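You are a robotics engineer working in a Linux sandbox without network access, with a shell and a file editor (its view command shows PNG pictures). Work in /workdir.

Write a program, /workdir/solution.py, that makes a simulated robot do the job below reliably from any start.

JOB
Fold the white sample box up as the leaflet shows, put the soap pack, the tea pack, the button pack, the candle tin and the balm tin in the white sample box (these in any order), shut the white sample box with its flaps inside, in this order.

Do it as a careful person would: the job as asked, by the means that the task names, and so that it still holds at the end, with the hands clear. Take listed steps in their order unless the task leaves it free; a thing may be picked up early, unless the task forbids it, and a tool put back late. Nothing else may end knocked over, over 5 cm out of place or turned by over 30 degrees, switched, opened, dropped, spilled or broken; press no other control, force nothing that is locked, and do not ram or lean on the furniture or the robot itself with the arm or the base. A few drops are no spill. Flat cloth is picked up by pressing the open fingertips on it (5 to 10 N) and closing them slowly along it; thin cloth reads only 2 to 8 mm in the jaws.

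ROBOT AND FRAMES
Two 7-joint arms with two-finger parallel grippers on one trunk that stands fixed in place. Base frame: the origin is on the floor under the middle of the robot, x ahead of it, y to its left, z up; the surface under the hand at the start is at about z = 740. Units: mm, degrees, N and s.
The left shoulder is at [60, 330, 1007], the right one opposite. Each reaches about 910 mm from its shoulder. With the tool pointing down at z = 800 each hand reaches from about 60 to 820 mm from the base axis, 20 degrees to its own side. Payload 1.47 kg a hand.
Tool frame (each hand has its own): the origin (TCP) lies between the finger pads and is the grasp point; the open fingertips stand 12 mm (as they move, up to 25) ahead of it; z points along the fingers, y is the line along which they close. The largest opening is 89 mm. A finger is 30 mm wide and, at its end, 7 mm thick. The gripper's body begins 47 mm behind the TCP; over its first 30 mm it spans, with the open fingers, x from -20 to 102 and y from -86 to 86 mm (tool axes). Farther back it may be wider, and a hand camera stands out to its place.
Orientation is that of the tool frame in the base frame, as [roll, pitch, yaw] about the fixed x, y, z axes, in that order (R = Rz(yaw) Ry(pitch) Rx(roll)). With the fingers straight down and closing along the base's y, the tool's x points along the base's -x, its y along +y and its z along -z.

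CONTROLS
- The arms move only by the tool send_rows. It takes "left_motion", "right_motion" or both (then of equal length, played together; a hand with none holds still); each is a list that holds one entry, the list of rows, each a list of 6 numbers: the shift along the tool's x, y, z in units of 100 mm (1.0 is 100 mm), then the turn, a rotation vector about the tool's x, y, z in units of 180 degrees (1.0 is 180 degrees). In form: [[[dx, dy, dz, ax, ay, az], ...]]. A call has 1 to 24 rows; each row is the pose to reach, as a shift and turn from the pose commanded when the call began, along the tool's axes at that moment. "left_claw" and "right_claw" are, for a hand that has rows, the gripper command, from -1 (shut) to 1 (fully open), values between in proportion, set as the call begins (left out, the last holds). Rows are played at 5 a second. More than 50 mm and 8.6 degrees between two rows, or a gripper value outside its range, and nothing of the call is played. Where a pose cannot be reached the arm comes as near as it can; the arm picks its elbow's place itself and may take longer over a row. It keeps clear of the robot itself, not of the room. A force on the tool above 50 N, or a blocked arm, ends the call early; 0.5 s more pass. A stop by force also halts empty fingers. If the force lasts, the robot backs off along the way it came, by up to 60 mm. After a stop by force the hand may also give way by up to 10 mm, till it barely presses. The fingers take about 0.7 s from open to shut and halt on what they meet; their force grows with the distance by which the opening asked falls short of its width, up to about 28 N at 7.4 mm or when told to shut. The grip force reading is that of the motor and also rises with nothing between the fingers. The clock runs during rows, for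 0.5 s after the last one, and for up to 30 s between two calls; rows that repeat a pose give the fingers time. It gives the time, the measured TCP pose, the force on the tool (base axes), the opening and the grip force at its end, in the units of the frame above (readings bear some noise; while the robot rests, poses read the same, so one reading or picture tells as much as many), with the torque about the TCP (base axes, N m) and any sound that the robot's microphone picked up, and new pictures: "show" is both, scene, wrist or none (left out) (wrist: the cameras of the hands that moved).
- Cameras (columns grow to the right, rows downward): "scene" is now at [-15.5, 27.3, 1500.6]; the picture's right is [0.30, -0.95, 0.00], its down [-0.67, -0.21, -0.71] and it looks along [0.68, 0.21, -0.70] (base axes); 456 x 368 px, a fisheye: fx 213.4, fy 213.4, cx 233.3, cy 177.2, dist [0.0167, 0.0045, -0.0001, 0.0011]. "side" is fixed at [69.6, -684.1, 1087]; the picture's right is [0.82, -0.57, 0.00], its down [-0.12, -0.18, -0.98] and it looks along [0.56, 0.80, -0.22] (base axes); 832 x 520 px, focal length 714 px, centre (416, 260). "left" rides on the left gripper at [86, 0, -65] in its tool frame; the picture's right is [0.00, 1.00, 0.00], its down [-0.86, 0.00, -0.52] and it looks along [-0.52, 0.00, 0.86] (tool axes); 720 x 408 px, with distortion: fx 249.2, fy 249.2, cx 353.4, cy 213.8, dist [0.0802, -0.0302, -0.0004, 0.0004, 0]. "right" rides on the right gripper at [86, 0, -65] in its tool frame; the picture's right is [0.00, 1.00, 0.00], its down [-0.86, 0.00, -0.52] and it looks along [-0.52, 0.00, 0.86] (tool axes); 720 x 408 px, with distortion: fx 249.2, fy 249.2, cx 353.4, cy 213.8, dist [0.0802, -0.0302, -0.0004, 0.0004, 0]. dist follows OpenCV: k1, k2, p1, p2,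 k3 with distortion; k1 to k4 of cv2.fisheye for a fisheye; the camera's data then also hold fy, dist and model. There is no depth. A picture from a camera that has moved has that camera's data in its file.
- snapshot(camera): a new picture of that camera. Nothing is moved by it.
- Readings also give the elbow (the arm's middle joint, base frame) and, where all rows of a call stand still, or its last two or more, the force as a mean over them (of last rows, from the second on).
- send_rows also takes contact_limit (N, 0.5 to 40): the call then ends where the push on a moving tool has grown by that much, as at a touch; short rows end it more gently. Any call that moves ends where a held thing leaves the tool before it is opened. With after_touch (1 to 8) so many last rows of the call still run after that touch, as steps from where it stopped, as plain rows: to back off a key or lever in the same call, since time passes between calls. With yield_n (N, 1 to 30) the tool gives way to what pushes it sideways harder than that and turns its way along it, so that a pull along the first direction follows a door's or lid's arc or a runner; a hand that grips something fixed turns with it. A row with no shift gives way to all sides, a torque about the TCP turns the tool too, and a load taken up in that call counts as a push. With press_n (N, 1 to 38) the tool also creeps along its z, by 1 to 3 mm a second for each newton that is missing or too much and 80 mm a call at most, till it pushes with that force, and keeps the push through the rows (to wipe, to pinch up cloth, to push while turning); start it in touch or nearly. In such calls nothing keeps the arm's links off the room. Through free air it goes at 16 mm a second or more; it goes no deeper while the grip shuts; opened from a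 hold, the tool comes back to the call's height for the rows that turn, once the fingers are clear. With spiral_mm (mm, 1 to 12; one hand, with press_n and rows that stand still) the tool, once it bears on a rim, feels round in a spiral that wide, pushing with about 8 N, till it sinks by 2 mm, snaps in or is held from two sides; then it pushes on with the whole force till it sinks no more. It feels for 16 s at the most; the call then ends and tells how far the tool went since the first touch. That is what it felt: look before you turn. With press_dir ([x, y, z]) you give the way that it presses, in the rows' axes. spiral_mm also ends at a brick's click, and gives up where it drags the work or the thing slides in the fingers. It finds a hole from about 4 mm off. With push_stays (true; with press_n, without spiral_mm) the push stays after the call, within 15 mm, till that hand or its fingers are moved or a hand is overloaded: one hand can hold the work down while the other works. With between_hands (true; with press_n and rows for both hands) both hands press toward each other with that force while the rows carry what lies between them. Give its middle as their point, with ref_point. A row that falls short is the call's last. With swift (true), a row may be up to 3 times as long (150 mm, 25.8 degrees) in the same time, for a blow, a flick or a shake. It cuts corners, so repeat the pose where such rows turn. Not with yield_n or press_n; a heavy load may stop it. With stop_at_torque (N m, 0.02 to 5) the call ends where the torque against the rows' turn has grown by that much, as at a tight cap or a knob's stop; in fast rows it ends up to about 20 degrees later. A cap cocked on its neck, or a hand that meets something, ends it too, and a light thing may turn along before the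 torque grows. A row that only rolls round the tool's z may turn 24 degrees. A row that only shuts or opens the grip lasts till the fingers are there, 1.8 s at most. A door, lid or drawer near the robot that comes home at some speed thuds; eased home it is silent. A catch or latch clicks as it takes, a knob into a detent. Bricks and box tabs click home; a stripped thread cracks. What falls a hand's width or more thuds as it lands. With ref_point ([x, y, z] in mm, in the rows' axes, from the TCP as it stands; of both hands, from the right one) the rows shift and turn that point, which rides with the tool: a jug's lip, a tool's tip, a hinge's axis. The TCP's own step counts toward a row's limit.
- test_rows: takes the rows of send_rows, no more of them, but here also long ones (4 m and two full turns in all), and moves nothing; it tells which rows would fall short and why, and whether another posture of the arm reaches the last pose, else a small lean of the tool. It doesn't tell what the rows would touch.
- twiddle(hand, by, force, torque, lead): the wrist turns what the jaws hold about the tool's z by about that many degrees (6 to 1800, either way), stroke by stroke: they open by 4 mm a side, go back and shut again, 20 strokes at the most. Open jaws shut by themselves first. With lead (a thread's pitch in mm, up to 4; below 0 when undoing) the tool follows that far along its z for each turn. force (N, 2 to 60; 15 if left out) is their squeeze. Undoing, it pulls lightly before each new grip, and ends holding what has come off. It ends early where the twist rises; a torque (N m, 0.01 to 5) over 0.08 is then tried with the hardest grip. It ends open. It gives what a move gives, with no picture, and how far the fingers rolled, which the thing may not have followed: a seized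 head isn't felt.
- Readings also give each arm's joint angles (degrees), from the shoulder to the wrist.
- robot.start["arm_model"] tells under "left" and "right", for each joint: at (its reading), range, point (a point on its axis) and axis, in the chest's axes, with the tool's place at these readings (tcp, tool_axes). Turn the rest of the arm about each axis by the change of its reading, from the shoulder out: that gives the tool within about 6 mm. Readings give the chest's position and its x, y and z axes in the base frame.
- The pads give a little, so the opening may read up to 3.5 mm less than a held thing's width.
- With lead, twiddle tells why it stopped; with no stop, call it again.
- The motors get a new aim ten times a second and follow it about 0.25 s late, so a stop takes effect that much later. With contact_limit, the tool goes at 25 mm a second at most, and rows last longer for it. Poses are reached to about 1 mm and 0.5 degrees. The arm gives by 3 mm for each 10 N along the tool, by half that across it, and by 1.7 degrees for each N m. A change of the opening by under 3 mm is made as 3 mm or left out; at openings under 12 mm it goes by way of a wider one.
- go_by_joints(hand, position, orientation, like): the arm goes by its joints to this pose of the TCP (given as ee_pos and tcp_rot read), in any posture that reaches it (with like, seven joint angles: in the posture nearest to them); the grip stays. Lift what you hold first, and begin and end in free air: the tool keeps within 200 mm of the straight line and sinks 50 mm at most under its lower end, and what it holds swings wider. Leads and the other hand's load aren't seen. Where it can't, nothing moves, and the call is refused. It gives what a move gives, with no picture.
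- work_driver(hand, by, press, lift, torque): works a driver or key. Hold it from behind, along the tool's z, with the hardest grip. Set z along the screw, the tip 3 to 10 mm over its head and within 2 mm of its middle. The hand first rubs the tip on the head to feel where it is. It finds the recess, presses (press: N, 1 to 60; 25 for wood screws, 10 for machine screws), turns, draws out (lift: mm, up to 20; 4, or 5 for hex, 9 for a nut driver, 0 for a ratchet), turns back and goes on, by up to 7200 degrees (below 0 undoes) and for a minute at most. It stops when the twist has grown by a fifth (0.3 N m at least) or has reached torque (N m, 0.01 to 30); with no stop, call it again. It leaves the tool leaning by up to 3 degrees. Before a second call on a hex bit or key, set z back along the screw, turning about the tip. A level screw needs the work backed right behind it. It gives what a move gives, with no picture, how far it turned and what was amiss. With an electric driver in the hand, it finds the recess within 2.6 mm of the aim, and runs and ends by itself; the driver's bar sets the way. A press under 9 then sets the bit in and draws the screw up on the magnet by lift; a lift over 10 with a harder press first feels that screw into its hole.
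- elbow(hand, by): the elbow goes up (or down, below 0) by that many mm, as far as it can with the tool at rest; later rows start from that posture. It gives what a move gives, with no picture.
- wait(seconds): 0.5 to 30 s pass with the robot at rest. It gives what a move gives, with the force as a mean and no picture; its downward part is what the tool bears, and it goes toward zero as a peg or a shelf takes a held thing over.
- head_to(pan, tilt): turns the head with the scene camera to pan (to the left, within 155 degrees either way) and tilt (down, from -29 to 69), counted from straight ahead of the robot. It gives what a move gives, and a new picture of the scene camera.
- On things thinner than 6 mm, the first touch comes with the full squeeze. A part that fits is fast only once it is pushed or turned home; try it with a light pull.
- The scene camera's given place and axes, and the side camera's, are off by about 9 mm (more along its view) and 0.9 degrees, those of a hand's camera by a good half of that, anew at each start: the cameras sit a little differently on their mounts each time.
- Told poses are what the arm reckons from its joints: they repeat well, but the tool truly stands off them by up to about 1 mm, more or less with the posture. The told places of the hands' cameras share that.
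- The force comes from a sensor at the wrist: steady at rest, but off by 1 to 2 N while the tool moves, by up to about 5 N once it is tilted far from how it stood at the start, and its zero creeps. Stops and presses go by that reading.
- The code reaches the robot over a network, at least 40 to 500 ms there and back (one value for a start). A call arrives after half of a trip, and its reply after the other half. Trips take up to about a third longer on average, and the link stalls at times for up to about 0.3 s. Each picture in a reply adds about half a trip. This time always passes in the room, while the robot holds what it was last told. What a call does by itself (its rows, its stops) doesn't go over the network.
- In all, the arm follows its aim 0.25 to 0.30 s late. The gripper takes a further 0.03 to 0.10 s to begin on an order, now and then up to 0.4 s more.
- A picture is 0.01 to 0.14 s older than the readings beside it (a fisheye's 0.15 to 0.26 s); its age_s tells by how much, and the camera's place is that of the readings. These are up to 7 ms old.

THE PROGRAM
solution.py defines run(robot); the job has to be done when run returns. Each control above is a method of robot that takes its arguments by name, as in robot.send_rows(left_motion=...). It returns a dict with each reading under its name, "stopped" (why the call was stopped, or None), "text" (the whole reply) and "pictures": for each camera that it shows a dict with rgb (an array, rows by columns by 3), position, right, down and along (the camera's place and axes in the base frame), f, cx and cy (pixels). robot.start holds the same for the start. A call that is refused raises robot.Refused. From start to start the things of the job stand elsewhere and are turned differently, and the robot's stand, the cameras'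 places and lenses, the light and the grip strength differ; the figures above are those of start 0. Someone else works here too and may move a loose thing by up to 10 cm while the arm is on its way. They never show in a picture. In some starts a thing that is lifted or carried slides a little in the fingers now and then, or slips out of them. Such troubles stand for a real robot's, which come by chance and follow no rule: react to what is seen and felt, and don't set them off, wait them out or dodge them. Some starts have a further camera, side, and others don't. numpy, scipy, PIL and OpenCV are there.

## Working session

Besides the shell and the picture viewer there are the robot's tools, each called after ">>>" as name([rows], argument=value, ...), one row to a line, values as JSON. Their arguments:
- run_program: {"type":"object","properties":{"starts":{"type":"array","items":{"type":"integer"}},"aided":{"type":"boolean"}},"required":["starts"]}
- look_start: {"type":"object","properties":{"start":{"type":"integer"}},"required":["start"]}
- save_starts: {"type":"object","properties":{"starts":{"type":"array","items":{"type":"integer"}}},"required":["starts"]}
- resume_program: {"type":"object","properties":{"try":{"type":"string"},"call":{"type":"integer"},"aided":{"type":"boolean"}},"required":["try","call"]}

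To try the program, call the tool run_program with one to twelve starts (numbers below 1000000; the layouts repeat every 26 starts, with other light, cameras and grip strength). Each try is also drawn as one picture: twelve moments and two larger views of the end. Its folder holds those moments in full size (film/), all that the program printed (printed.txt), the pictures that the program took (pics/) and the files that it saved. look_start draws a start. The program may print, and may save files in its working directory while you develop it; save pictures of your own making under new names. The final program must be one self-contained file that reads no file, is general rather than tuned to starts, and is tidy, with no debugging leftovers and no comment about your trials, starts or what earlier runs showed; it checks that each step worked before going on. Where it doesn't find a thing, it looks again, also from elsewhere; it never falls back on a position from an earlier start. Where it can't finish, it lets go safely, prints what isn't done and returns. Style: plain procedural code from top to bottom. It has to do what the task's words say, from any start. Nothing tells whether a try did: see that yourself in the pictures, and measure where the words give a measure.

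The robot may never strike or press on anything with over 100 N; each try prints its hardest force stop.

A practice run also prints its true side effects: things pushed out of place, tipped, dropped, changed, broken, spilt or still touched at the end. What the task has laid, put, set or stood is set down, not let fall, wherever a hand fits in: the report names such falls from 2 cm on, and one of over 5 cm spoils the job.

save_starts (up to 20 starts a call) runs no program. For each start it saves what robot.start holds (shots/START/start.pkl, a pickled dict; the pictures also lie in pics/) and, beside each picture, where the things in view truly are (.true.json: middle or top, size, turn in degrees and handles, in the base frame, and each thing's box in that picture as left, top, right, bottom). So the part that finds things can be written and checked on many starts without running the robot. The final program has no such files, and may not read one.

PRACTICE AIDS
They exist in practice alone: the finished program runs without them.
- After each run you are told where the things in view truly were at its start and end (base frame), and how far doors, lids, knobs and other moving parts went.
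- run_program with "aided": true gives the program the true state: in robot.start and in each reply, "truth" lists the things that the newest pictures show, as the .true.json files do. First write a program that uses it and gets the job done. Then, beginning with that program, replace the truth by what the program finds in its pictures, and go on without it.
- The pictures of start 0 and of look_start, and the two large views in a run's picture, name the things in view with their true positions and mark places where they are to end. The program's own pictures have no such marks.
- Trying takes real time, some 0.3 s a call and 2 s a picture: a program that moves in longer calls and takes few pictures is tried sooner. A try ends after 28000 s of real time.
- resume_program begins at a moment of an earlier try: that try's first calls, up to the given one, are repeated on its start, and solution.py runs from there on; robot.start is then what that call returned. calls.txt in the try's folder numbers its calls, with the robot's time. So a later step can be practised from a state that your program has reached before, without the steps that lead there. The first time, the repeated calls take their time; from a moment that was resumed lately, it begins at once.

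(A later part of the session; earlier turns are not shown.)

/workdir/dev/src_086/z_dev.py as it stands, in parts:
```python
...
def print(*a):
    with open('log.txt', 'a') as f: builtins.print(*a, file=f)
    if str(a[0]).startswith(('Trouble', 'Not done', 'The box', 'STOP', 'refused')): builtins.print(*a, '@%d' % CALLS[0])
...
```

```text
truly, parts that move: white sample box left side turns from 90 (shut) to 0 (open) degrees: -0 at the start, -0 to 146.9 on the way, 89.2 at the end; white sample box left back ear turns from 90 (shut) to 0 (open) degrees: 0 at the start, -28 to 152 on the way, 90 at the end; white sample box left front ear turns from 90 (shut) to 0 (open) degrees: -0 at the start, -28 to 151.4 on the way, 89.6 at the end; white sample box back wall turns from 90 (shut) to 0 (open) degrees: -0 at the start, -0.2 to 90.5 on the way, 87.4 at the end; white sample box left lid wing turns from 90 (shut) to 0 (open) degrees: 0 at the start, 0 to 148.8 on the way, 88.5 at the end; white sample box front wall turns from 90 (shut) to 0 (open) degrees: -0 at the start, -0 to 90 on the way, 89.5 at the end; white sample box wall top turns from 90 (shut) to 0 (open) degrees: -0 at the start, -0 to 96 on the way, 89.2 at the end; white sample box inner wall turns from 90 (shut) to 0 (open) degrees: -0 at the start, -0 to 109.1 on the way, 90.1 at the end
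STOP @84 stopped in row 10 (right hand): the held thing left the tool; the commanded pose is now the measured one @84
STOP @252 stopped in row 3 (right hand): the held thing left the tool; the commanded pose is now the measured one @252
The box is folded, packed and shut. @527

start 85: the program ran to its end; ended at 1030 s after 523 calls; force stops 0; side effects: none; picture: runs/088_start85/film.png
truly, at the start (base frame, mm): white sample box middle [595.0, 222.0, 741.0], turned 11.0 degrees; soap pack middle [522.0, -216.0, 749.0], turned -23.0 degrees; white sample box inside top [595.0, 224.0, 743.0], turned 11.0 degrees; tea pack middle [744.0, -138.0, 749.0], turned 117.0 degrees; button pack middle [601.0, -28.0, 748.0], turned -116.0 degrees; candle tin middle [718.0, -13.0, 749.0], turned -86.0 degrees; balm tin middle [634.0, -199.0, 749.0], turned -6.0 degrees; white sample box left side middle [484.0, 200.0, 741.0], turned to -0.0 degrees (shut 90.0, open 0.0); white sample box left front ear middle [504.0, 99.0, 741.0], turned to -0.0 degrees (shut 90.0, open 0.0); white sample box left back ear middle [465.0, 301.0, 741.0], turned to 0.0 degrees (shut 90.0, open 0.0); white sample box front wall middle [615.0, 121.0, 741.0], turned to -0.0 degrees (shut 90.0, open 0.0); white sample box wall top middle [621.0, 91.0, 741.0], turned to -0.0 degrees (shut 90.0, open 0.0); white sample box back wall middle [575.0, 323.0, 741.0], turned to -0.0 degrees (shut 90.0, open 0.0); white sample box inner wall middle [627.0, 62.0, 741.0], turned to -0.0 degrees (shut 90.0, open 0.0); white sample box left lid wing middle [455.0, 403.0, 741.0], turned to 0.0 degrees (shut 90.0, open 0.0); white sample box lid middle [556.0, 419.0, 741.0], turned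 to 0.0 degrees (shut 90.0, open 0.0)
truly, at the end (base frame, mm): white sample box middle [468.0, -137.0, 741.0], turned 0.0 degrees; soap pack middle [413.0, -160.0, 752.0], turned -90.0 degrees; white sample box inside top [468.0, -136.0, 743.0], turned 0.0 degrees; tea pack middle [522.0, -160.0, 752.0], turned 90.0 degrees; button pack middle [465.0, -159.0, 751.0], turned 180.0 degrees; candle tin middle [434.0, -100.0, 752.0], turned -122.0 degrees; balm tin middle [501.0, -100.0, 752.0], turned -26.0 degrees; white sample box wall top middle [469.0, -211.0, 794.0], turned to 90.7 degrees (shut 90.0, open 0.0); white sample box right front ear middle [526.0, -210.0, 768.0], turned to 89.6 degrees (shut 90.0, open 0.0); white sample box lid flap middle [469.0, -202.0, 776.0], turned to 88.4 degrees (shut 90.0, open 0.0); white sample box front wall middle [469.0, -214.0, 768.0], turned to 89.5 degrees (shut 90.0, open 0.0); white sample box inner wall middle [469.0, -207.0, 768.0], turned to 88.6 degrees (shut 90.0, open 0.0); white sample box lid middle [468.0, -130.0, 796.0], turned to 91.1 degrees (shut 90.0, open 0.0); white sample box left front ear middle [411.0, -211.0, 768.0], turned to 89.6 degrees (shut 90.0, open 0.0); white sample box right lid wing middle [550.0, -133.0, 776.0], turned to 90.3 degrees (shut 90.0, open 0.0); white sample box right side middle [555.0, -137.0, 768.0], turned to 89.5 degrees (shut 90.0, open 0.0)
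truly, parts that move: white sample box left side turns from 90 (shut) to 0 (open) degrees: -0 at the start, -0 to 147.8 on the way, 89.4 at the end; white sample box left front ear turns from 90 (shut) to 0 (open) degrees: -0 at the start, -32.2 to 151.6 on the way, 89.6 at the end; white sample box left back ear turns from 90 (shut) to 0 (open) degrees: 0 at the start, -32.2 to 151.6 on the way, 90 at the end; white sample box front wall turns from 90 (shut) to 0 (open) degrees: -0 at the start, -0 to 89.9 on the way, 89.5 at the end; white sample box wall top turns from 90 (shut) to 0 (open) degrees: -0 at the start, -0 to 96.3 on the way, 90.7 at the end; white sample box back wall turns from 90 (shut) to 0 (open) degrees: -0 at the start, -0.2 to 90.5 on the way, 87.5 at the end; white sample box inner wall turns from 90 (shut) to 0 (open) degrees: -0 at the start, -0 to 108.8 on the way, 88.6 at the end; white sample box left lid wing turns from 90 (shut) to 0 (open) degrees: 0 at the start, 0 to 149.3 on the way, 88.8 at the end
STOP @264 stopped in row 3 (right hand): the held thing left the tool; the commanded pose is now the measured one @264
The box is folded, packed and shut. @523

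start 86: the program ran to its end; ended at 1229 s after 540 calls; force stops 0; side effects: none; picture: runs/088_start86/film.png
truly, at the start (base frame, mm): white sample box middle [548.0, 175.0, 741.0], turned 103.0 degrees; soap pack middle [593.0, -64.0, 749.0], turned 115.0 degrees; white sample box inside top [546.0, 175.0, 743.0], turned 103.0 degrees; tea pack middle [664.0, -14.0, 749.0], turned 91.0 degrees; button pack middle [688.0, -111.0, 748.0], turned 172.0 degrees; candle tin middle [647.0, -259.0, 749.0], turned -101.0 degrees; balm tin middle [572.0, -194.0, 749.0], turned 14.0 degrees; white sample box back wall middle [448.0, 151.0, 741.0], turned to -0.0 degrees (shut 90.0, open 0.0); white sample box lid middle [352.0, 128.0, 741.0], turned to 0.0 degrees (shut 90.0, open 0.0); white sample box right back ear middle [422.0, 261.0, 741.0], turned to 0.0 degrees (shut 90.0, open 0.0); white sample box left back ear middle [475.0, 41.0, 741.0], turned to 0.0 degrees (shut 90.0, open 0.0); white sample box right lid wing middle [325.0, 227.0, 741.0], turned to 0.0 degrees (shut 90.0, open 0.0); white sample box left lid wing middle [373.0, 28.0, 741.0], turned to 0.0 degrees (shut 90.0, open 0.0); white sample box right side middle [522.0, 285.0, 741.0], turned to -0.0 degrees (shut 90.0, open 0.0); white sample box left side middle [575.0, 65.0, 741.0], turned to -0.0 degrees (shut 90.0, open 0.0); white sample box lid flap middle [262.0, 106.0, 741.0], turned to 0.0 degrees (shut 90.0, open 0.0)
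truly, at the end (base frame, mm): white sample box middle [461.0, -131.0, 741.0], turned 0.0 degrees; soap pack middle [405.0, -155.0, 752.0], turned 90.0 degrees; white sample box inside top [461.0, -129.0, 743.0], turned 0.0 degrees; tea pack middle [514.0, -153.0, 752.0], turned 90.0 degrees; button pack middle [458.0, -152.0, 751.0], turned -179.0 degrees; candle tin middle [430.0, -94.0, 752.0], turned -118.0 degrees; balm tin middle [493.0, -92.0, 752.0], turned -9.0 degrees; white sample box wall top middle [462.0, -204.0, 795.0], turned to 88.3 degrees (shut 90.0, open 0.0); white sample box right front ear middle [519.0, -204.0, 768.0], turned to 89.6 degrees (shut 90.0, open 0.0); white sample box lid flap middle [462.0, -196.0, 775.0], turned to 88.3 degrees (shut 90.0, open 0.0); white sample box front wall middle [462.0, -208.0, 768.0], turned to 89.5 degrees (shut 90.0, open 0.0); white sample box inner wall middle [462.0, -200.0, 769.0], turned to 91.0 degrees (shut 90.0, open 0.0); white sample box lid middle [461.0, -123.0, 796.0], turned to 91.3 degrees (shut 90.0, open 0.0); white sample box left front ear middle [404.0, -205.0, 768.0], turned to 89.6 degrees (shut 90.0, open 0.0); white sample box right lid wing middle [543.0, -127.0, 776.0], turned to 89.9 degrees (shut 90.0, open 0.0); white sample box right side middle [548.0, -130.0, 768.0], turned to 89.5 degrees (shut 90.0, open 0.0)
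truly, parts that move: white sample box back wall turns from 90 (shut) to 0 (open) degrees: -0 at the start, -0.2 to 90.5 on the way, 87.5 at the end; white sample box lid turns from 90 (shut) to 0 (open) degrees: 0 at the start, -0.4 to 91.9 on the way, 91.3 at the end; white sample box right back ear turns from 90 (shut) to 0 (open) degrees: 0 at the start, -33.6 to 151.6 on the way, 90 at the end; white sample box left back ear turns from 90 (shut) to 0 (open) degrees: 0 at the start, -27.9 to 152.9 on the way, 90 at the end; white sample box right lid wing turns from 90 (shut) to 0 (open) degrees: 0 at the start, 0 to 150.9 on the way, 89.9 at the end; white sample box left lid wing turns from 90 (shut) to 0 (open) degrees: 0 at the start, 0 to 149.4 on the way, 89 at the end; white sample box right side turns from 90 (shut) to 0 (open) degrees: -0 at the start, -0 to 148.2 on the way, 89.5 at the end; white sample box left side turns from 90 (shut) to 0 (open) degrees: -0 at the start, -0 to 146.8 on the way, 89.1 at the end
STOP @280 stopped in row 3 (right hand): the held thing left the tool; the commanded pose is now the measured one @280
The box is folded, packed and shut. @540

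start 87: the program ran to its end; ended at 1075 s after 506 calls; force stops 0; side effects: none; picture: runs/088_start87/film.png
truly, at the start (base frame, mm): white sample box middle [518.0, 163.0, 741.0], turned 64.0 degrees; soap pack middle [719.0, -222.0, 749.0], turned 110.0 degrees; white sample box inside top [516.0, 164.0, 743.0], turned 64.0 degrees; tea pack middle [461.0, -155.0, 749.0], turned 119.0 degrees; button pack middle [798.0, -128.0, 748.0], turned 56.0 degrees; candle tin middle [672.0, -130.0, 749.0], turned -166.0 degrees; balm tin middle [550.0, -227.0, 749.0], turned 48.0 degrees; white sample box left back ear middle [376.0, 106.0, 741.0], turned to 0.0 degrees (shut 90.0, open 0.0); white sample box left side middle [468.0, 61.0, 741.0], turned to -0.0 degrees (shut 90.0, open 0.0); white sample box left lid wing middle [289.0, 160.0, 741.0], turned to 0.0 degrees (shut 90.0, open 0.0); white sample box back wall middle [425.0, 208.0, 741.0], turned to -0.0 degrees (shut 90.0, open 0.0); white sample box lid middle [337.0, 250.0, 741.0], turned to 0.0 degrees (shut 90.0, open 0.0); white sample box left front ear middle [561.0, 16.0, 741.0], turned to -0.0 degrees (shut 90.0, open 0.0); white sample box front wall middle [611.0, 118.0, 741.0], turned to -0.0 degrees (shut 90.0, open 0.0); white sample box right back ear middle [475.0, 309.0, 741.0], turned to 0.0 degrees (shut 90.0, open 0.0); white sample box lid flap middle [252.0, 291.0, 741.0], turned to 0.0 degrees (shut 90.0, open 0.0)
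truly, at the end (base frame, mm): white sample box middle [471.0, -137.0, 741.0], turned 1.0 degrees; soap pack middle [417.0, -161.0, 752.0], turned 90.0 degrees; white sample box inside top [471.0, -135.0, 743.0], turned 1.0 degrees; tea pack middle [524.0, -159.0, 752.0], turned 90.0 degrees; button pack middle [467.0, -159.0, 751.0], turned 0.0 degrees; candle tin middle [436.0, -100.0, 752.0], turned 172.0 degrees; balm tin middle [504.0, -99.0, 752.0], turned 36.0 degrees; white sample box wall top middle [472.0, -211.0, 795.0], turned to 89.2 degrees (shut 90.0, open 0.0); white sample box right front ear middle [530.0, -210.0, 768.0], turned to 89.6 degrees (shut 90.0, open 0.0); white sample box lid flap middle [472.0, -202.0, 775.0], turned to 88.0 degrees (shut 90.0, open 0.0); white sample box front wall middle [472.0, -214.0, 768.0], turned to 89.5 degrees (shut 90.0, open 0.0); white sample box inner wall middle [472.0, -207.0, 768.0], turned to 90.0 degrees (shut 90.0, open 0.0); white sample box lid middle [471.0, -130.0, 796.0], turned to 91.6 degrees (shut 90.0, open 0.0); white sample box left front ear middle [415.0, -211.0, 768.0], turned to 89.6 degrees (shut 90.0, open 0.0); white sample box right lid wing middle [553.0, -133.0, 775.0], turned to 90.5 degrees (shut 90.0, open 0.0); white sample box right side middle [558.0, -136.0, 768.0], turned to 89.5 degrees (shut 90.0, open 0.0)
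truly, parts that move: white sample box left back ear turns from 90 (shut) to 0 (open) degrees: 0 at the start, -27.9 to 153 on the way, 89.8 at the end; white sample box left side turns from 90 (shut) to 0 (open) degrees: -0 at the start, -0 to 146.7 on the way, 89.2 at the end; white sample box left lid wing turns from 90 (shut) to 0 (open) degrees: 0 at the start, 0 to 149.9 on the way, 89.2 at the end; white sample box back wall turns from 90 (shut) to 0 (open) degrees: -0 at the start, -0.2 to 90.5 on the way, 87.5 at the end; white sample box lid turns from 90 (shut) to 0 (open) degrees: 0 at the start, -0.4 to 92.2 on the way, 91.6 at the end; white sample box left front ear turns from 90 (shut) to 0 (open) degrees: -0 at the start, -27.9 to 153.3 on the way, 89.6 at the end; white sample box front wall turns from 90 (shut) to 0 (open) degrees: -0 at the start, -0.1 to 89.9 on the way, 89.5 at the end; white sample box right back ear turns from 90 (shut) to 0 (open) degrees: 0 at the start, -27.9 to 151.7 on the way, 89.7 at the end
STOP @249 stopped in row 3 (right hand): the held thing left the tool; the commanded pose is now the measured one @249
The box is folded, packed and shut. @506

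start 88: the program ran to its end; ended at 960 s after 502 calls; force stops 0; side effects: none; picture: runs/088_start88/film.png
truly, at the start (base frame, mm): white sample box middle [627.0, 169.0, 741.0], turned 2.0 degrees; soap pack middle [575.0, -106.0, 749.0], turned -172.0 degrees; white sample box inside top [627.0, 170.0, 743.0], turned 2.0 degrees; tea pack middle [785.0, -136.0, 749.0], turned 125.0 degrees; button pack middle [669.0, -118.0, 748.0], turned 119.0 degrees; candle tin middle [871.0, -163.0, 749.0], turned -139.0 degrees; balm tin middle [611.0, -195.0, 749.0], turned 92.0 degrees; white sample box left side middle [514.0, 164.0, 741.0], turned to -0.0 degrees (shut 90.0, open 0.0); white sample box left back ear middle [511.0, 267.0, 741.0], turned to 0.0 degrees (shut 90.0, open 0.0); white sample box left front ear middle [519.0, 62.0, 741.0], turned to -0.0 degrees (shut 90.0, open 0.0); white sample box inner wall middle [634.0, 6.0, 741.0], turned to -0.0 degrees (shut 90.0, open 0.0); white sample box left lid wing middle [517.0, 369.0, 741.0], turned to 0.0 degrees (shut 90.0, open 0.0); white sample box back wall middle [623.0, 272.0, 741.0], turned to -0.0 degrees (shut 90.0, open 0.0); white sample box wall top middle [633.0, 36.0, 741.0], turned to -0.0 degrees (shut 90.0, open 0.0); white sample box front wall middle [632.0, 65.0, 741.0], turned to -0.0 degrees (shut 90.0, open 0.0); white sample box lid middle [620.0, 370.0, 741.0], turned to 0.0 degrees (shut 90.0, open 0.0)
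truly, at the end (base frame, mm): white sample box middle [469.0, -141.0, 741.0], turned 1.0 degrees; soap pack middle [413.0, -164.0, 752.0], turned 90.0 degrees; white sample box inside top [469.0, -139.0, 743.0], turned 1.0 degrees; tea pack middle [522.0, -162.0, 752.0], turned 91.0 degrees; button pack middle [465.0, -162.0, 751.0], turned -179.0 degrees; candle tin middle [435.0, -105.0, 752.0], turned -147.0 degrees; balm tin middle [501.0, -103.0, 752.0], turned 78.0 degrees; white sample box wall top middle [470.0, -214.0, 794.0], turned to 91.1 degrees (shut 90.0, open 0.0); white sample box right front ear middle [528.0, -214.0, 768.0], turned to 89.6 degrees (shut 90.0, open 0.0); white sample box lid flap middle [470.0, -206.0, 775.0], turned to 88.1 degrees (shut 90.0, open 0.0); white sample box front wall middle [470.0, -218.0, 768.0], turned to 89.5 degrees (shut 90.0, open 0.0); white sample box inner wall middle [470.0, -211.0, 768.0], turned to 88.2 degrees (shut 90.0, open 0.0); white sample box lid middle [469.0, -134.0, 796.0], turned to 91.5 degrees (shut 90.0, open 0.0); white sample box left front ear middle [413.0, -215.0, 768.0], turned to 89.6 degrees (shut 90.0, open 0.0); white sample box right lid wing middle [551.0, -136.0, 775.0], turned to 91.5 degrees (shut 90.0, open 0.0); white sample box right side middle [556.0, -140.0, 768.0], turned to 89.5 degrees (shut 90.0, open 0.0)
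truly, parts that move: white sample box left side turns from 90 (shut) to 0 (open) degrees: -0 at the start, -0 to 146.8 on the way, 89.5 at the end; white sample box left back ear turns from 90 (shut) to 0 (open) degrees: 0 at the start, -27.9 to 153 on the way, 90.1 at the end; white sample box left front ear turns from 90 (shut) to 0 (open) degrees: -0 at the start, -27.9 to 151.6 on the way, 89.6 at the end; white sample box inner wall turns from 90 (shut) to 0 (open) degrees: -0 at the start, -0 to 108.9 on the way, 88.2 at the end; white sample box left lid wing turns from 90 (shut) to 0 (open) degrees: 0 at the start, 0 to 149.3 on the way, 88.8 at the end; white sample box back wall turns from 90 (shut) to 0 (open) degrees: -0 at the start, -0.4 to 90.5 on the way, 87.5 at the end; white sample box wall top turns from 90 (shut) to 0 (open) degrees: -0 at the start, -0 to 97.4 on the way, 91.1 at the end; white sample box front wall turns from 90 (shut) to 0 (open) degrees: -0 at the start, -0.1 to 89.9 on the way, 89.5 at the end
STOP @245 stopped in row 3 (right hand): the held thing left the tool; the commanded pose is now the measured one @245
The box is folded, packed and shut. @502

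start 89: the program ran to its end; ended at 940 s after 505 calls; force stops 0; side effects: none; picture: runs/088_start89/film.png
truly, at the start (base frame, mm): white sample box middle [520.0, 192.0, 741.0], turned 68.0 degrees; soap pack middle [701.0, -16.0, 749.0], turned 176.0 degrees; white sample box inside top [519.0, 192.0, 743.0], turned 68.0 degrees; tea pack middle [396.0, -119.0, 749.0], turned 26.0 degrees; button pack middle [701.0, -120.0, 748.0], turned -9.0 degrees; candle tin middle [546.0, -59.0, 749.0], turned 73.0 degrees; balm tin middle [475.0, -40.0, 749.0], turned 104.0 degrees; white sample box right side middle [563.0, 296.0, 741.0], turned to -0.0 degrees (shut 90.0, open 0.0); white sample box front wall middle [616.0, 152.0, 741.0], turned to -0.0 degrees (shut 90.0, open 0.0); white sample box right front ear middle [658.0, 257.0, 741.0], turned to -0.0 degrees (shut 90.0, open 0.0); white sample box wall top middle [643.0, 141.0, 741.0], turned to -0.0 degrees (shut 90.0, open 0.0); white sample box back wall middle [425.0, 231.0, 741.0], turned to -0.0 degrees (shut 90.0, open 0.0); white sample box right back ear middle [468.0, 335.0, 741.0], turned to 0.0 degrees (shut 90.0, open 0.0); white sample box inner wall middle [671.0, 130.0, 741.0], turned to -0.0 degrees (shut 90.0, open 0.0); white sample box left side middle [477.0, 87.0, 741.0], turned to -0.0 degrees (shut 90.0, open 0.0); white sample box left front ear middle [572.0, 48.0, 741.0], turned to -0.0 degrees (shut 90.0, open 0.0)
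truly, at the end (base frame, mm): white sample box middle [469.0, -139.0, 741.0], turned 1.0 degrees; soap pack middle [414.0, -163.0, 752.0], turned 90.0 degrees; white sample box inside top [469.0, -138.0, 743.0], turned 1.0 degrees; tea pack middle [523.0, -160.0, 752.0], turned -90.0 degrees; button pack middle [466.0, -160.0, 751.0], turned 1.0 degrees; candle tin middle [437.0, -103.0, 752.0], turned 34.0 degrees; balm tin middle [500.0, -101.0, 752.0], turned 56.0 degrees; white sample box wall top middle [470.0, -213.0, 795.0], turned to 89.7 degrees (shut 90.0, open 0.0); white sample box right front ear middle [527.0, -212.0, 768.0], turned to 89.6 degrees (shut 90.0, open 0.0); white sample box lid flap middle [470.0, -205.0, 774.0], turned to 88.0 degrees (shut 90.0, open 0.0); white sample box front wall middle [470.0, -216.0, 768.0], turned to 89.5 degrees (shut 90.0, open 0.0); white sample box inner wall middle [470.0, -209.0, 768.0], turned to 89.5 degrees (shut 90.0, open 0.0); white sample box lid middle [469.0, -132.0, 795.0], turned to 91.7 degrees (shut 90.0, open 0.0); white sample box left front ear middle [412.0, -214.0, 768.0], turned to 89.6 degrees (shut 90.0, open 0.0); white sample box right lid wing middle [551.0, -135.0, 775.0], turned to 88.8 degrees (shut 90.0, open 0.0); white sample box right side middle [555.0, -138.0, 768.0], turned to 89.5 degrees (shut 90.0, open 0.0)
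truly, parts that move: white sample box right side turns from 90 (shut) to 0 (open) degrees: -0 at the start, -0 to 146.7 on the way, 89.5 at the end; white sample box front wall turns from 90 (shut) to 0 (open) degrees: -0 at the start, -0.1 to 90 on the way, 89.5 at the end; white sample box right front ear turns from 90 (shut) to 0 (open) degrees: -0 at the start, -27.9 to 150.4 on the way, 89.6 at the end; white sample box wall top turns from 90 (shut) to 0 (open) degrees: -0 at the start, -0 to 97 on the way, 89.7 at the end; white sample box back wall turns from 90 (shut) to 0 (open) degrees: -0 at the start, -0.2 to 90.5 on the way, 87.6 at the end; white sample box right back ear turns from 90 (shut) to 0 (open) degrees: 0 at the start, -27.9 to 152.5 on the way, 90 at the end; white sample box inner wall turns from 90 (shut) to 0 (open) degrees: -0 at the start, -0 to 109.5 on the way, 89.5 at the end; white sample box left side turns from 90 (shut) to 0 (open) degrees: -0 at the start, -0 to 147.8 on the way, 89.5 at the end
STOP @251 stopped in row 3 (right hand): the held thing left the tool; the commanded pose is now the measured one @251
The box is folded, packed and shut. @505

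start 90: the program ran to its end; ended at 1104 s after 555 calls; force stops 0; side effects: none; picture: runs/088_start90/film.png
truly, at the start (base frame, mm): white sample box middle [534.0, 253.0, 741.0], turned 178.0 degrees; soap pack middle [481.0, -229.0, 749.0], turned -32.0 degrees; white sample box inside top [534.0, 252.0, 743.0], turned 178.0 degrees; tea pack middle [437.0, -138.0, 749.0], turned -43.0 degrees; button pack middle [608.0, -148.0, 748.0], turned -73.0 degrees; candle tin middle [691.0, -184.0, 749.0], turned 137.0 degrees; balm tin middle [750.0, -89.0, 749.0], turned -25.0 degrees; white sample box right back ear middle [417.0, 156.0, 741.0], turned to 0.0 degrees (shut 90.0, open 0.0); white sample box right lid wing middle [423.0, 53.0, 741.0], turned to 0.0 degrees (shut 90.0, open 0.0); white sample box back wall middle [530.0, 150.0, 741.0], turned to -0.0 degrees (shut 90.0, open 0.0); white sample box lid middle [526.0, 52.0, 741.0], turned to 0.0 degrees (shut 90.0, open 0.0); white sample box right side middle [421.0, 258.0, 741.0], turned to -0.0 degrees (shut 90.0, open 0.0); white sample box lid flap middle [522.0, -41.0, 741.0], turned to 0.0 degrees (shut 90.0, open 0.0); white sample box left back ear middle [643.0, 146.0, 741.0], turned to 0.0 degrees (shut 90.0, open 0.0); white sample box left lid wing middle [628.0, 44.0, 741.0], turned to 0.0 degrees (shut 90.0, open 0.0); white sample box right front ear middle [426.0, 361.0, 741.0], turned to -0.0 degrees (shut 90.0, open 0.0)
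truly, at the end (base frame, mm): white sample box middle [464.0, -144.0, 741.0], turned -1.0 degrees; soap pack middle [409.0, -167.0, 752.0], turned -92.0 degrees; white sample box inside top [464.0, -142.0, 743.0], turned -1.0 degrees; tea pack middle [518.0, -166.0, 752.0], turned -91.0 degrees; button pack middle [460.0, -167.0, 751.0], turned 179.0 degrees; candle tin middle [430.0, -107.0, 752.0], turned 119.0 degrees; balm tin middle [497.0, -107.0, 752.0], turned -48.0 degrees; white sample box wall top middle [463.0, -217.0, 795.0], turned to 89.2 degrees (shut 90.0, open 0.0); white sample box right front ear middle [520.0, -218.0, 768.0], turned to 89.6 degrees (shut 90.0, open 0.0); white sample box lid flap middle [463.0, -209.0, 777.0], turned to 88.8 degrees (shut 90.0, open 0.0); white sample box front wall middle [463.0, -221.0, 768.0], turned to 89.5 degrees (shut 90.0, open 0.0); white sample box inner wall middle [463.0, -214.0, 768.0], turned to 90.0 degrees (shut 90.0, open 0.0); white sample box lid middle [464.0, -137.0, 797.0], turned to 90.7 degrees (shut 90.0, open 0.0); white sample box left front ear middle [406.0, -217.0, 768.0], turned to 89.6 degrees (shut 90.0, open 0.0); white sample box right lid wing middle [546.0, -141.0, 777.0], turned to 88.8 degrees (shut 90.0, open 0.0); white sample box right side middle [551.0, -145.0, 768.0], turned to 89.5 degrees (shut 90.0, open 0.0)
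truly, parts that move: white sample box right back ear turns from 90 (shut) to 0 (open) degrees: 0 at the start, -28.2 to 152.6 on the way, 90 at the end; white sample box right lid wing turns from 90 (shut) to 0 (open) degrees: 0 at the start, 0 to 149.2 on the way, 88.8 at the end; white sample box back wall turns from 90 (shut) to 0 (open) degrees: -0 at the start, -0.2 to 90.5 on the way, 87.5 at the end; white sample box lid turns from 90 (shut) to 0 (open) degrees: 0 at the start, -0.4 to 91.9 on the way, 90.7 at the end; white sample box right side turns from 90 (shut) to 0 (open) degrees: -0 at the start, -0 to 147 on the way, 89.5 at the end; white sample box lid flap turns from 90 (shut) to 0 (open) degrees: 0 at the start, -0.1 to 142.2 on the way, 88.8 at the end; white sample box left back ear turns from 90 (shut) to 0 (open) degrees: 0 at the start, -27.9 to 153.4 on the way, 90 at the end; white sample box left lid wing turns from 90 (shut) to 0 (open) degrees: 0 at the start, 0 to 148.2 on the way, 88.1 at the end
STOP @279 stopped in row 3 (right hand): the held thing left the tool; the commanded pose is now the measured one @279
The box is folded, packed and shut. @555

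start 91: the program ran to its end; ended at 1070 s after 524 calls; force stops 0; side effects: none; picture: runs/088_start91/film.png
truly, at the start (base frame, mm): white sample box middle [572.0, 226.0, 741.0], turned 23.0 degrees; soap pack middle [571.0, -132.0, 749.0], turned -89.0 degrees; white sample box inside top [572.0, 228.0, 743.0], turned 23.0 degrees; tea pack middle [385.0, -4.0, 749.0], turned 68.0 degrees; button pack middle [723.0, -194.0, 748.0], turned 101.0 degrees; candle tin middle [442.0, -200.0, 749.0], turned 79.0 degrees; balm tin middle [685.0, -106.0, 749.0], turned -69.0 degrees; white sample box left side middle [468.0, 182.0, 741.0], turned to -0.0 degrees (shut 90.0, open 0.0); white sample box left back ear middle [428.0, 277.0, 741.0], turned to 0.0 degrees (shut 90.0, open 0.0); white sample box left front ear middle [508.0, 88.0, 741.0], turned to -0.0 degrees (shut 90.0, open 0.0); white sample box back wall middle [532.0, 321.0, 741.0], turned to -0.0 degrees (shut 90.0, open 0.0); white sample box left lid wing middle [399.0, 375.0, 741.0], turned to 0.0 degrees (shut 90.0, open 0.0); white sample box front wall middle [613.0, 131.0, 741.0], turned to -0.0 degrees (shut 90.0, open 0.0); white sample box wall top middle [624.0, 103.0, 741.0], turned to -0.0 degrees (shut 90.0, open 0.0); white sample box lid middle [494.0, 411.0, 741.0], turned to 0.0 degrees (shut 90.0, open 0.0); white sample box inner wall middle [636.0, 76.0, 741.0], turned to -0.0 degrees (shut 90.0, open 0.0)
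truly, at the end (base frame, mm): white sample box middle [469.0, -136.0, 741.0], turned 1.0 degrees; soap pack middle [412.0, -160.0, 752.0], turned -90.0 degrees; white sample box inside top [469.0, -134.0, 743.0], turned 1.0 degrees; tea pack middle [520.0, -158.0, 752.0], turned -90.0 degrees; button pack middle [464.0, -159.0, 751.0], turned -180.0 degrees; candle tin middle [432.0, -100.0, 752.0], turned 47.0 degrees; balm tin middle [499.0, -98.0, 752.0], turned -93.0 degrees; white sample box wall top middle [470.0, -209.0, 795.0], turned to 90.5 degrees (shut 90.0, open 0.0); white sample box lid flap middle [470.0, -201.0, 781.0], turned to 89.9 degrees (shut 90.0, open 0.0); white sample box right front ear middle [527.0, -209.0, 768.0], turned to 89.6 degrees (shut 90.0, open 0.0); white sample box front wall middle [470.0, -213.0, 768.0], turned to 89.5 degrees (shut 90.0, open 0.0); white sample box inner wall middle [470.0, -206.0, 768.0], turned to 88.8 degrees (shut 90.0, open 0.0); white sample box lid middle [469.0, -128.0, 799.0], turned to 89.2 degrees (shut 90.0, open 0.0); white sample box left front ear middle [413.0, -210.0, 768.0], turned to 89.6 degrees (shut 90.0, open 0.0); white sample box right lid wing middle [551.0, -132.0, 779.0], turned to 89.9 degrees (shut 90.0, open 0.0); white sample box right side middle [556.0, -135.0, 768.0], turned to 89.6 degrees (shut 90.0, open 0.0)
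truly, parts that move: white sample box left side turns from 90 (shut) to 0 (open) degrees: -0 at the start, -0 to 147 on the way, 89.4 at the end; white sample box left back ear turns from 90 (shut) to 0 (open) degrees: 0 at the start, -28.2 to 153.9 on the way, 89.8 at the end; white sample box left front ear turns from 90 (shut) to 0 (open) degrees: -0 at the start, -28.3 to 151.3 on the way, 89.6 at the end; white sample box back wall turns from 90 (shut) to 0 (open) degrees: -0 at the start, -0.2 to 90.5 on the way, 87.4 at the end; white sample box left lid wing turns from 90 (shut) to 0 (open) degrees: 0 at the start, 0 to 150.6 on the way, 89.6 at the end; white sample box front wall turns from 90 (shut) to 0 (open) degrees: -0 at the start, -0 to 90 on the way, 89.5 at the end; white sample box wall top turns from 90 (shut) to 0 (open) degrees: -0 at the start, -0 to 96.7 on the way, 90.5 at the end; white sample box lid turns from 90 (shut) to 0 (open) degrees: 0 at the start, -0.4 to 91.8 on the way, 89.2 at the end
STOP @250 stopped in row 3 (right hand): the held thing left the tool; the commanded pose is now the measured one @250
STOP @253 stopped in row 3 (right hand): the held thing left the tool; the commanded pose is now the measured one @253
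The box is folded, packed and shut. @524

start 92: the program ran to its end; ended at 1100 s after 574 calls; force stops 1, the hardest at 50 N; side effects: none; picture: runs/088_start92/film.png
truly, at the start (base frame, mm): white sample box middle [556.0, 205.0, 741.0], turned 22.0 degrees; soap pack middle [476.0, -149.0, 749.0], turned -93.0 degrees; white sample box inside top [556.0, 206.0, 743.0], turned 22.0 degrees; tea pack middle [551.0, -76.0, 749.0], turned -80.0 degrees; button pack middle [422.0, -25.0, 748.0], turned -128.0 degrees; candle tin middle [785.0, -98.0, 749.0], turned -62.0 degrees; balm tin middle [370.0, -113.0, 749.0], turned 70.0 degrees; white sample box front wall middle [595.0, 109.0, 741.0], turned to -0.0 degrees (shut 90.0, open 0.0); white sample box right side middle [661.0, 247.0, 741.0], turned to -0.0 degrees (shut 90.0, open 0.0); white sample box wall top middle [606.0, 81.0, 741.0], turned to -0.0 degrees (shut 90.0, open 0.0); white sample box right front ear middle [699.0, 152.0, 741.0], turned to -0.0 degrees (shut 90.0, open 0.0); white sample box inner wall middle [617.0, 54.0, 741.0], turned to -0.0 degrees (shut 90.0, open 0.0); white sample box back wall middle [518.0, 301.0, 741.0], turned to -0.0 degrees (shut 90.0, open 0.0); white sample box left side middle [451.0, 163.0, 741.0], turned to -0.0 degrees (shut 90.0, open 0.0); white sample box left front ear middle [490.0, 68.0, 741.0], turned to -0.0 degrees (shut 90.0, open 0.0); white sample box right back ear middle [623.0, 342.0, 741.0], turned to 0.0 degrees (shut 90.0, open 0.0)
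truly, at the end (base frame, mm): white sample box middle [468.0, -140.0, 741.0], turned 0.0 degrees; soap pack middle [411.0, -163.0, 752.0], turned -90.0 degrees; white sample box inside top [468.0, -138.0, 743.0], turned 0.0 degrees; tea pack middle [520.0, -162.0, 752.0], turned -90.0 degrees; button pack middle [462.0, -162.0, 751.0], turned 180.0 degrees; candle tin middle [433.0, -103.0, 752.0], turned -74.0 degrees; balm tin middle [500.0, -102.0, 752.0], turned 25.0 degrees; white sample box wall top middle [468.0, -213.0, 794.0], turned to 91.0 degrees (shut 90.0, open 0.0); white sample box right front ear middle [525.0, -213.0, 768.0], turned to 89.6 degrees (shut 90.0, open 0.0); white sample box lid flap middle [468.0, -205.0, 774.0], turned to 88.0 degrees (shut 90.0, open 0.0); white sample box front wall middle [468.0, -217.0, 768.0], turned to 89.5 degrees (shut 90.0, open 0.0); white sample box inner wall middle [468.0, -210.0, 768.0], turned to 88.2 degrees (shut 90.0, open 0.0); white sample box lid middle [468.0, -133.0, 795.0], turned to 91.6 degrees (shut 90.0, open 0.0); white sample box left front ear middle [411.0, -213.0, 768.0], turned to 89.6 degrees (shut 90.0, open 0.0); white sample box right lid wing middle [550.0, -136.0, 775.0], turned to 90.3 degrees (shut 90.0, open 0.0); white sample box right side middle [555.0, -140.0, 768.0], turned to 89.6 degrees (shut 90.0, open 0.0)
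truly, parts that move: white sample box front wall turns from 90 (shut) to 0 (open) degrees: -0 at the start, -0 to 90 on the way, 89.5 at the end; white sample box right side turns from 90 (shut) to 0 (open) degrees: -0 at the start, -0 to 149.1 on the way, 89.6 at the end; white sample box wall top turns from 90 (shut) to 0 (open) degrees: -0 at the start, -0 to 97.1 on the way, 91 at the end; white sample box right front ear turns from 90 (shut) to 0 (open) degrees: -0 at the start, -37.2 to 150 on the way, 89.6 at the end; white sample box inner wall turns from 90 (shut) to 0 (open) degrees: -0 at the start, -0 to 109.6 on the way, 88.2 at the end; white sample box back wall turns from 90 (shut) to 0 (open) degrees: -0 at the start, -0.2 to 90.5 on the way, 87.5 at the end; white sample box left side turns from 90 (shut) to 0 (open) degrees: -0 at the start, -0 to 146.7 on the way, 89.5 at the end; white sample box left front ear turns from 90 (shut) to 0 (open) degrees: -0 at the start, -27.9 to 152.2 on the way, 89.6 at the end
STOP @283 stopped in row 3 (right hand): the held thing left the tool; the commanded pose is now the measured one @283
STOP @379 stopped in row 1 (right hand): the force on the tool passed its limit at 50 N (the readings are from after the @379
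Trouble: a hand ran into something @379
The box is folded, packed and shut. @574

start 93: the program ran to its end; ended at 980 s after 536 calls; force stops 0; side effects: none; picture: runs/088_start93/film.png
truly, at the start (base frame, mm): white sample box middle [492.0, 57.0, 741.0], turned 69.0 degrees; soap pack middle [739.0, -103.0, 749.0], turned -47.0 degrees; white sample box inside top [491.0, 58.0, 743.0], turned 69.0 degrees; tea pack middle [492.0, -211.0, 749.0], turned -173.0 degrees; button pack middle [691.0, -318.0, 748.0], turned -99.0 degrees; candle tin middle [449.0, -125.0, 749.0], turned 82.0 degrees; balm tin middle [621.0, -138.0, 749.0], turned -5.0 degrees; white sample box right back ear middle [437.0, 199.0, 741.0], turned to 0.0 degrees (shut 90.0, open 0.0); white sample box back wall middle [396.0, 94.0, 741.0], turned to -0.0 degrees (shut 90.0, open 0.0); white sample box right side middle [533.0, 163.0, 741.0], turned to -0.0 degrees (shut 90.0, open 0.0); white sample box left front ear middle [548.0, -85.0, 741.0], turned to -0.0 degrees (shut 90.0, open 0.0); white sample box right lid wing middle [338.0, 226.0, 741.0], turned to 0.0 degrees (shut 90.0, open 0.0); white sample box lid middle [304.0, 129.0, 741.0], turned to 0.0 degrees (shut 90.0, open 0.0); white sample box left side middle [452.0, -48.0, 741.0], turned to -0.0 degrees (shut 90.0, open 0.0); white sample box left back ear middle [356.0, -12.0, 741.0], turned to 0.0 degrees (shut 90.0, open 0.0); white sample box right front ear middle [629.0, 126.0, 741.0], turned to -0.0 degrees (shut 90.0, open 0.0)
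truly, at the end (base frame, mm): white sample box middle [466.0, -138.0, 741.0], turned 0.0 degrees; soap pack middle [411.0, -163.0, 752.0], turned -89.0 degrees; white sample box inside top [466.0, -136.0, 743.0], turned 0.0 degrees; tea pack middle [519.0, -159.0, 752.0], turned 91.0 degrees; button pack middle [463.0, -160.0, 751.0], turned -180.0 degrees; candle tin middle [433.0, -101.0, 752.0], turned 45.0 degrees; balm tin middle [500.0, -99.0, 752.0], turned -31.0 degrees; white sample box wall top middle [467.0, -211.0, 794.0], turned to 90.9 degrees (shut 90.0, open 0.0); white sample box right front ear middle [524.0, -211.0, 768.0], turned to 89.6 degrees (shut 90.0, open 0.0); white sample box lid flap middle [467.0, -203.0, 775.0], turned to 88.1 degrees (shut 90.0, open 0.0); white sample box front wall middle [467.0, -215.0, 768.0], turned to 89.5 degrees (shut 90.0, open 0.0); white sample box inner wall middle [467.0, -208.0, 768.0], turned to 88.3 degrees (shut 90.0, open 0.0); white sample box lid middle [466.0, -131.0, 796.0], turned to 91.6 degrees (shut 90.0, open 0.0); white sample box left front ear middle [409.0, -212.0, 768.0], turned to 89.6 degrees (shut 90.0, open 0.0); white sample box right lid wing middle [548.0, -134.0, 775.0], turned to 90.1 degrees (shut 90.0, open 0.0); white sample box right side middle [553.0, -137.0, 768.0], turned to 89.8 degrees (shut 90.0, open 0.0)
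truly, parts that move: white sample box right back ear turns from 90 (shut) to 0 (open) degrees: 0 at the start, -46.2 to 151.5 on the way, 89.7 at the end; white sample box back wall turns from 90 (shut) to 0 (open) degrees: -0 at the start, -0.5 to 90.5 on the way, 87.5 at the end; white sample box right side turns from 90 (shut) to 0 (open) degrees: -0 at the start, -0 to 151.4 on the way, 89.8 at the end; white sample box left front ear turns from 90 (shut) to 0 (open) degrees: -0 at the start, -28.5 to 151.3 on the way, 89.6 at the end; white sample box right lid wing turns from 90 (shut) to 0 (open) degrees: 0 at the start, 0 to 151.6 on the way, 90.1 at the end; white sample box lid turns from 90 (shut) to 0 (open) degrees: 0 at the start, -0.4 to 92.1 on the way, 91.6 at the end; white sample box left side turns from 90 (shut) to 0 (open) degrees: -0 at the start, -0 to 147 on the way, 89.5 at the end; white sample box left back ear turns from 90 (shut) to 0 (open) degrees: 0 at the start, -28.4 to 150.8 on the way, 89.7 at the end
STOP @258 stopped in row 3 (right hand): the held thing left the tool; the commanded pose is now the measured one @258
STOP @261 stopped in row 3 (right hand): the held thing left the tool; the commanded pose is now the measured one @261
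The box is folded, packed and shut. @536
```

```bash
cd /workdir/runs; grep -n "STOP @379" -B14 -A14 088_start92/log.txt | cut -c1-200; sed -n '370,384p' 088_start92/calls.txt; for s in 82 83 84 85 86 87 88 89 90 91 92 93; do echo -n "$s: "; grep '^==' 088_start$s/log.txt | sed 's/== \([a-z_]*\) @\([0-9]*\).*/\2/' | awk '{if(NR>1) printf "%4d", $1-p; p=$1} END{print ""}'; done
```

```text
126-  over r [ 67.4 214.5  20.4] F[ 2. -1.  2.] RW=150
127-gap 124 @350
128-box [ 461.2 -130.6   -1.5] 0.95 err [-0.8 -0.6 -0.5] RW=90 @353
129-  seen ('wing', 1) [    0. -1561. -4280.]
130-  good 0.78
131-  touched l [ -0.6 339.6  -0.1] F[-2. -0.  4.] 
132-  leant l [  1.1 330.3  -0.1] F[ 0. 13.  5.] 
133-  lifted l [  0.6 307.   37.6] F[1. 5. 3.] r [  2.6 150.    6.6] F[-7. -1. 32.] 
134-  good 0.73
135-  over l [  0.2 260.8  25.3] F[0. 2. 1.] FL=141
136-miss @371 right 7.5 0.2 [-78. -38. 106. 119.  66.  58.  85.] []
137-box [ 463.9 -142.9   -0.3] 0.72 err [-1.1 -6.9 -0.3] FL=84 @373
138-  seen flap [    0. -1932. -6865.]
139-== raise_back @373 t=741 cpu 23
140:STOP @379 stopped in row 1 (right hand): the force on the tool passed its limit at 50 N (the readings are from after the
141-Trouble: a hand ran into something
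142-box [ 466.9 -140.9    0.4] 0.99 err [-0.1 -0.9  0.4] IW=88 @389
143-gap 120 @396
144-  lifted 3.2 l [  0.7 167.5 179.8] F[-2.  0. -2.] r [  1.  -19.5   8.5] F[ 0. -0. 11.] 
145-gap 120 @398
146-  seen back [     0.  -4519.  -5875. -12068.]
147-back 16
148-  upright l [ -1.   77.6 167.6] F[1. 1. 0.] r [  0.5 -19.7   8.6] F[-1.  1. 10.] WT=91 LID=9
149-box [ 465.1 -140.4   -0.2] 0.84 err [-1.9 -0.4 -0.2]  @413
150-  seen back [ -281.     0. -1239. -2253.  -430. -1328. -2323.]
151-back 36
152-== pack @413 t=831 cpu 24
153-box [ 464.9 -140.3   -0. ] 0.80 err [-2.1 -0.3 -0. ]  @416
154-candle [ 685.3 -298.8    1.8] 0.99 err [0.3 1.2 0. ] right -92 0 45 @420
370 739.6 s send_rows
371 741.3 s send_rows
372 741.4 s snapshot
373 741.7 s snapshot
374 745.1 s send_rows
375 746.6 s send_rows
376 748.5 s send_rows
377 752.4 s send_rows
378 754.1 s send_rows
379 755.3 s send_rows
380 756.8 s send_rows
381 760.3 s send_rows
382 761.8 s send_rows
383 765.1 s send_rows
384 766.3 s send_rows
82:   18  58  21  17  41  55   6  57   9  56  24 129  30
83:   18  58  67  17  41  55   6  51   9  56  24 129  30
84:   18  74  12  17  41  55   6  54   9  56  24 131  30
85:   18  72  28  17  41  55   6  56   9  56  24 111  30
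86:   18  59  57  17  41  55   6  56   9  56  24 112  30
87:   18  58  28  17  40  55   6  54   9  56  24 111  30
88:   18  58  21  17  41  55   6  54   9  56  24 113  30
89:   17  58  28  17  41  55   6  52   9  56  24 112  30
90:   17  58  58  17  41  55   6  56   9  73  24 111  30
91:   18  58  28  17  41  55   6  55   9  56  24 127  30
92:   17  58  60  17  41  55   6  54   9  56  40 131  30
93:   17  47  48  17  41  55   6  57   9  56  24 129  30
```

```bash
cd /workdir/runs; python3 - <<'E'
import glob,re,numpy as np,collections
rows=[]
for f in sorted(glob.glob('078_*/log.txt')+glob.glob('08[78]_*/log.txt')):
    st=''
    for l in open(f):
        if l.startswith('=='): st=l.split()[1]
        m=re.match(r'box \[(.*?)\] (\S+) err \[(.*?)\].*@(\d+)',l)
        if m:
            e=np.array(m[3].split(),float); rows.append((f[:11],st,float(m[2]),np.hypot(*e[:2]),e,int(m[4])))
by=collections.defaultdict(list)
for r in rows: by[r[1]].append(r)
for st,rs in by.items():
    sh=np.array([r[2] for r in rs]); e=np.array([r[3] for r in rs])
    print('%-18s n=%3d share min %.2f p10 %.2f med %.2f  err med %.1f p90 %.1f max %.1f'%(st,len(rs),sh.min(),np.percentile(sh,10),np.median(sh),np.median(e),np.percentile(e,90),e.max()))
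for r in rows:
    if r[3]>3.5 and r[1] not in('bring_blank','look_round','clear_the_ground') : print(r[0],r[1],r[2],r[4],r[5])
E
```

```text
look_round         n= 29 share min 0.91 p10 0.97 med 1.00  err med 1.0 p90 1.9 max 3.4
bring_blank        n=104 share min 0.60 p10 0.84 med 1.00  err med 1.3 p90 2.0 max 2.7
calibrate          n= 29 share min 0.99 p10 1.00 med 1.00  err med 1.2 p90 1.8 max 2.0
fold_sides         n=101 share min 0.90 p10 0.94 med 0.97  err med 1.3 p90 2.1 max 2.8
fold_ears          n=116 share min 0.81 p10 0.95 med 0.99  err med 1.3 p90 2.0 max 2.8
square_sides       n= 30 share min 0.82 p10 0.94 med 0.99  err med 1.4 p90 2.2 max 2.8
fold_front         n= 29 share min 0.94 p10 0.95 med 0.99  err med 0.9 p90 1.3 max 1.8
tray_to_the_right  n= 29 share min 0.95 p10 0.96 med 0.98  err med 1.4 p90 2.0 max 2.7
fold_lid_flaps     n= 90 share min 0.72 p10 0.89 med 0.97  err med 1.5 p90 3.2 max 7.0
raise_back         n= 30 share min 0.79 p10 0.82 med 0.87  err med 1.2 p90 2.0 max 4.2
pack               n=178 share min 0.75 p10 0.79 med 0.84  err med 1.3 p90 2.4 max 4.1
shut               n= 29 share min 2.00 p10 2.00 med 2.00  err med 2.0 p90 3.3 max 4.1
clear_the_ground   n=  1 share min 0.96 p10 0.96 med 0.96  err med 0.3 p90 0.3 max 0.3
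087_start61 fold_lid_flaps 0.92 [-4.1 -2.1 -1.3] 342
088_start82 fold_lid_flaps 0.95 [ 1.8 -3.3  0.2] 338
088_start83 fold_lid_flaps 0.91 [-0.1 -4.8  0.4] 378
088_start86 fold_lid_flaps 0.86 [-0.4 -4.3  0.3] 374
088_start88 shut 2.0 [-1.4  3.3 -0.4] 502
088_start91 fold_lid_flaps 0.94 [-4.8 -3.4 -0.5] 343
088_start91 raise_back 0.81 [-3.6 -2.1  0.1] 367
088_start91 pack 0.79 [-3.4 -2.3  0. ] 370
088_start91 pack 0.8 [-3.6 -1.2 -0.7] 422
088_start91 pack 0.8 [-3.5 -1.1 -0.8] 440
088_start91 pack 0.87 [-3.9 -1.1 -0.7] 480
088_start91 shut 2.0 [-3.9 -1.1 -0.7] 524
088_start92 fold_lid_flaps 0.72 [-1.1 -6.9 -0.3] 373
088_start93 fold_lid_flaps 0.75 [ 2.3 -3.4  0.5] 353
```

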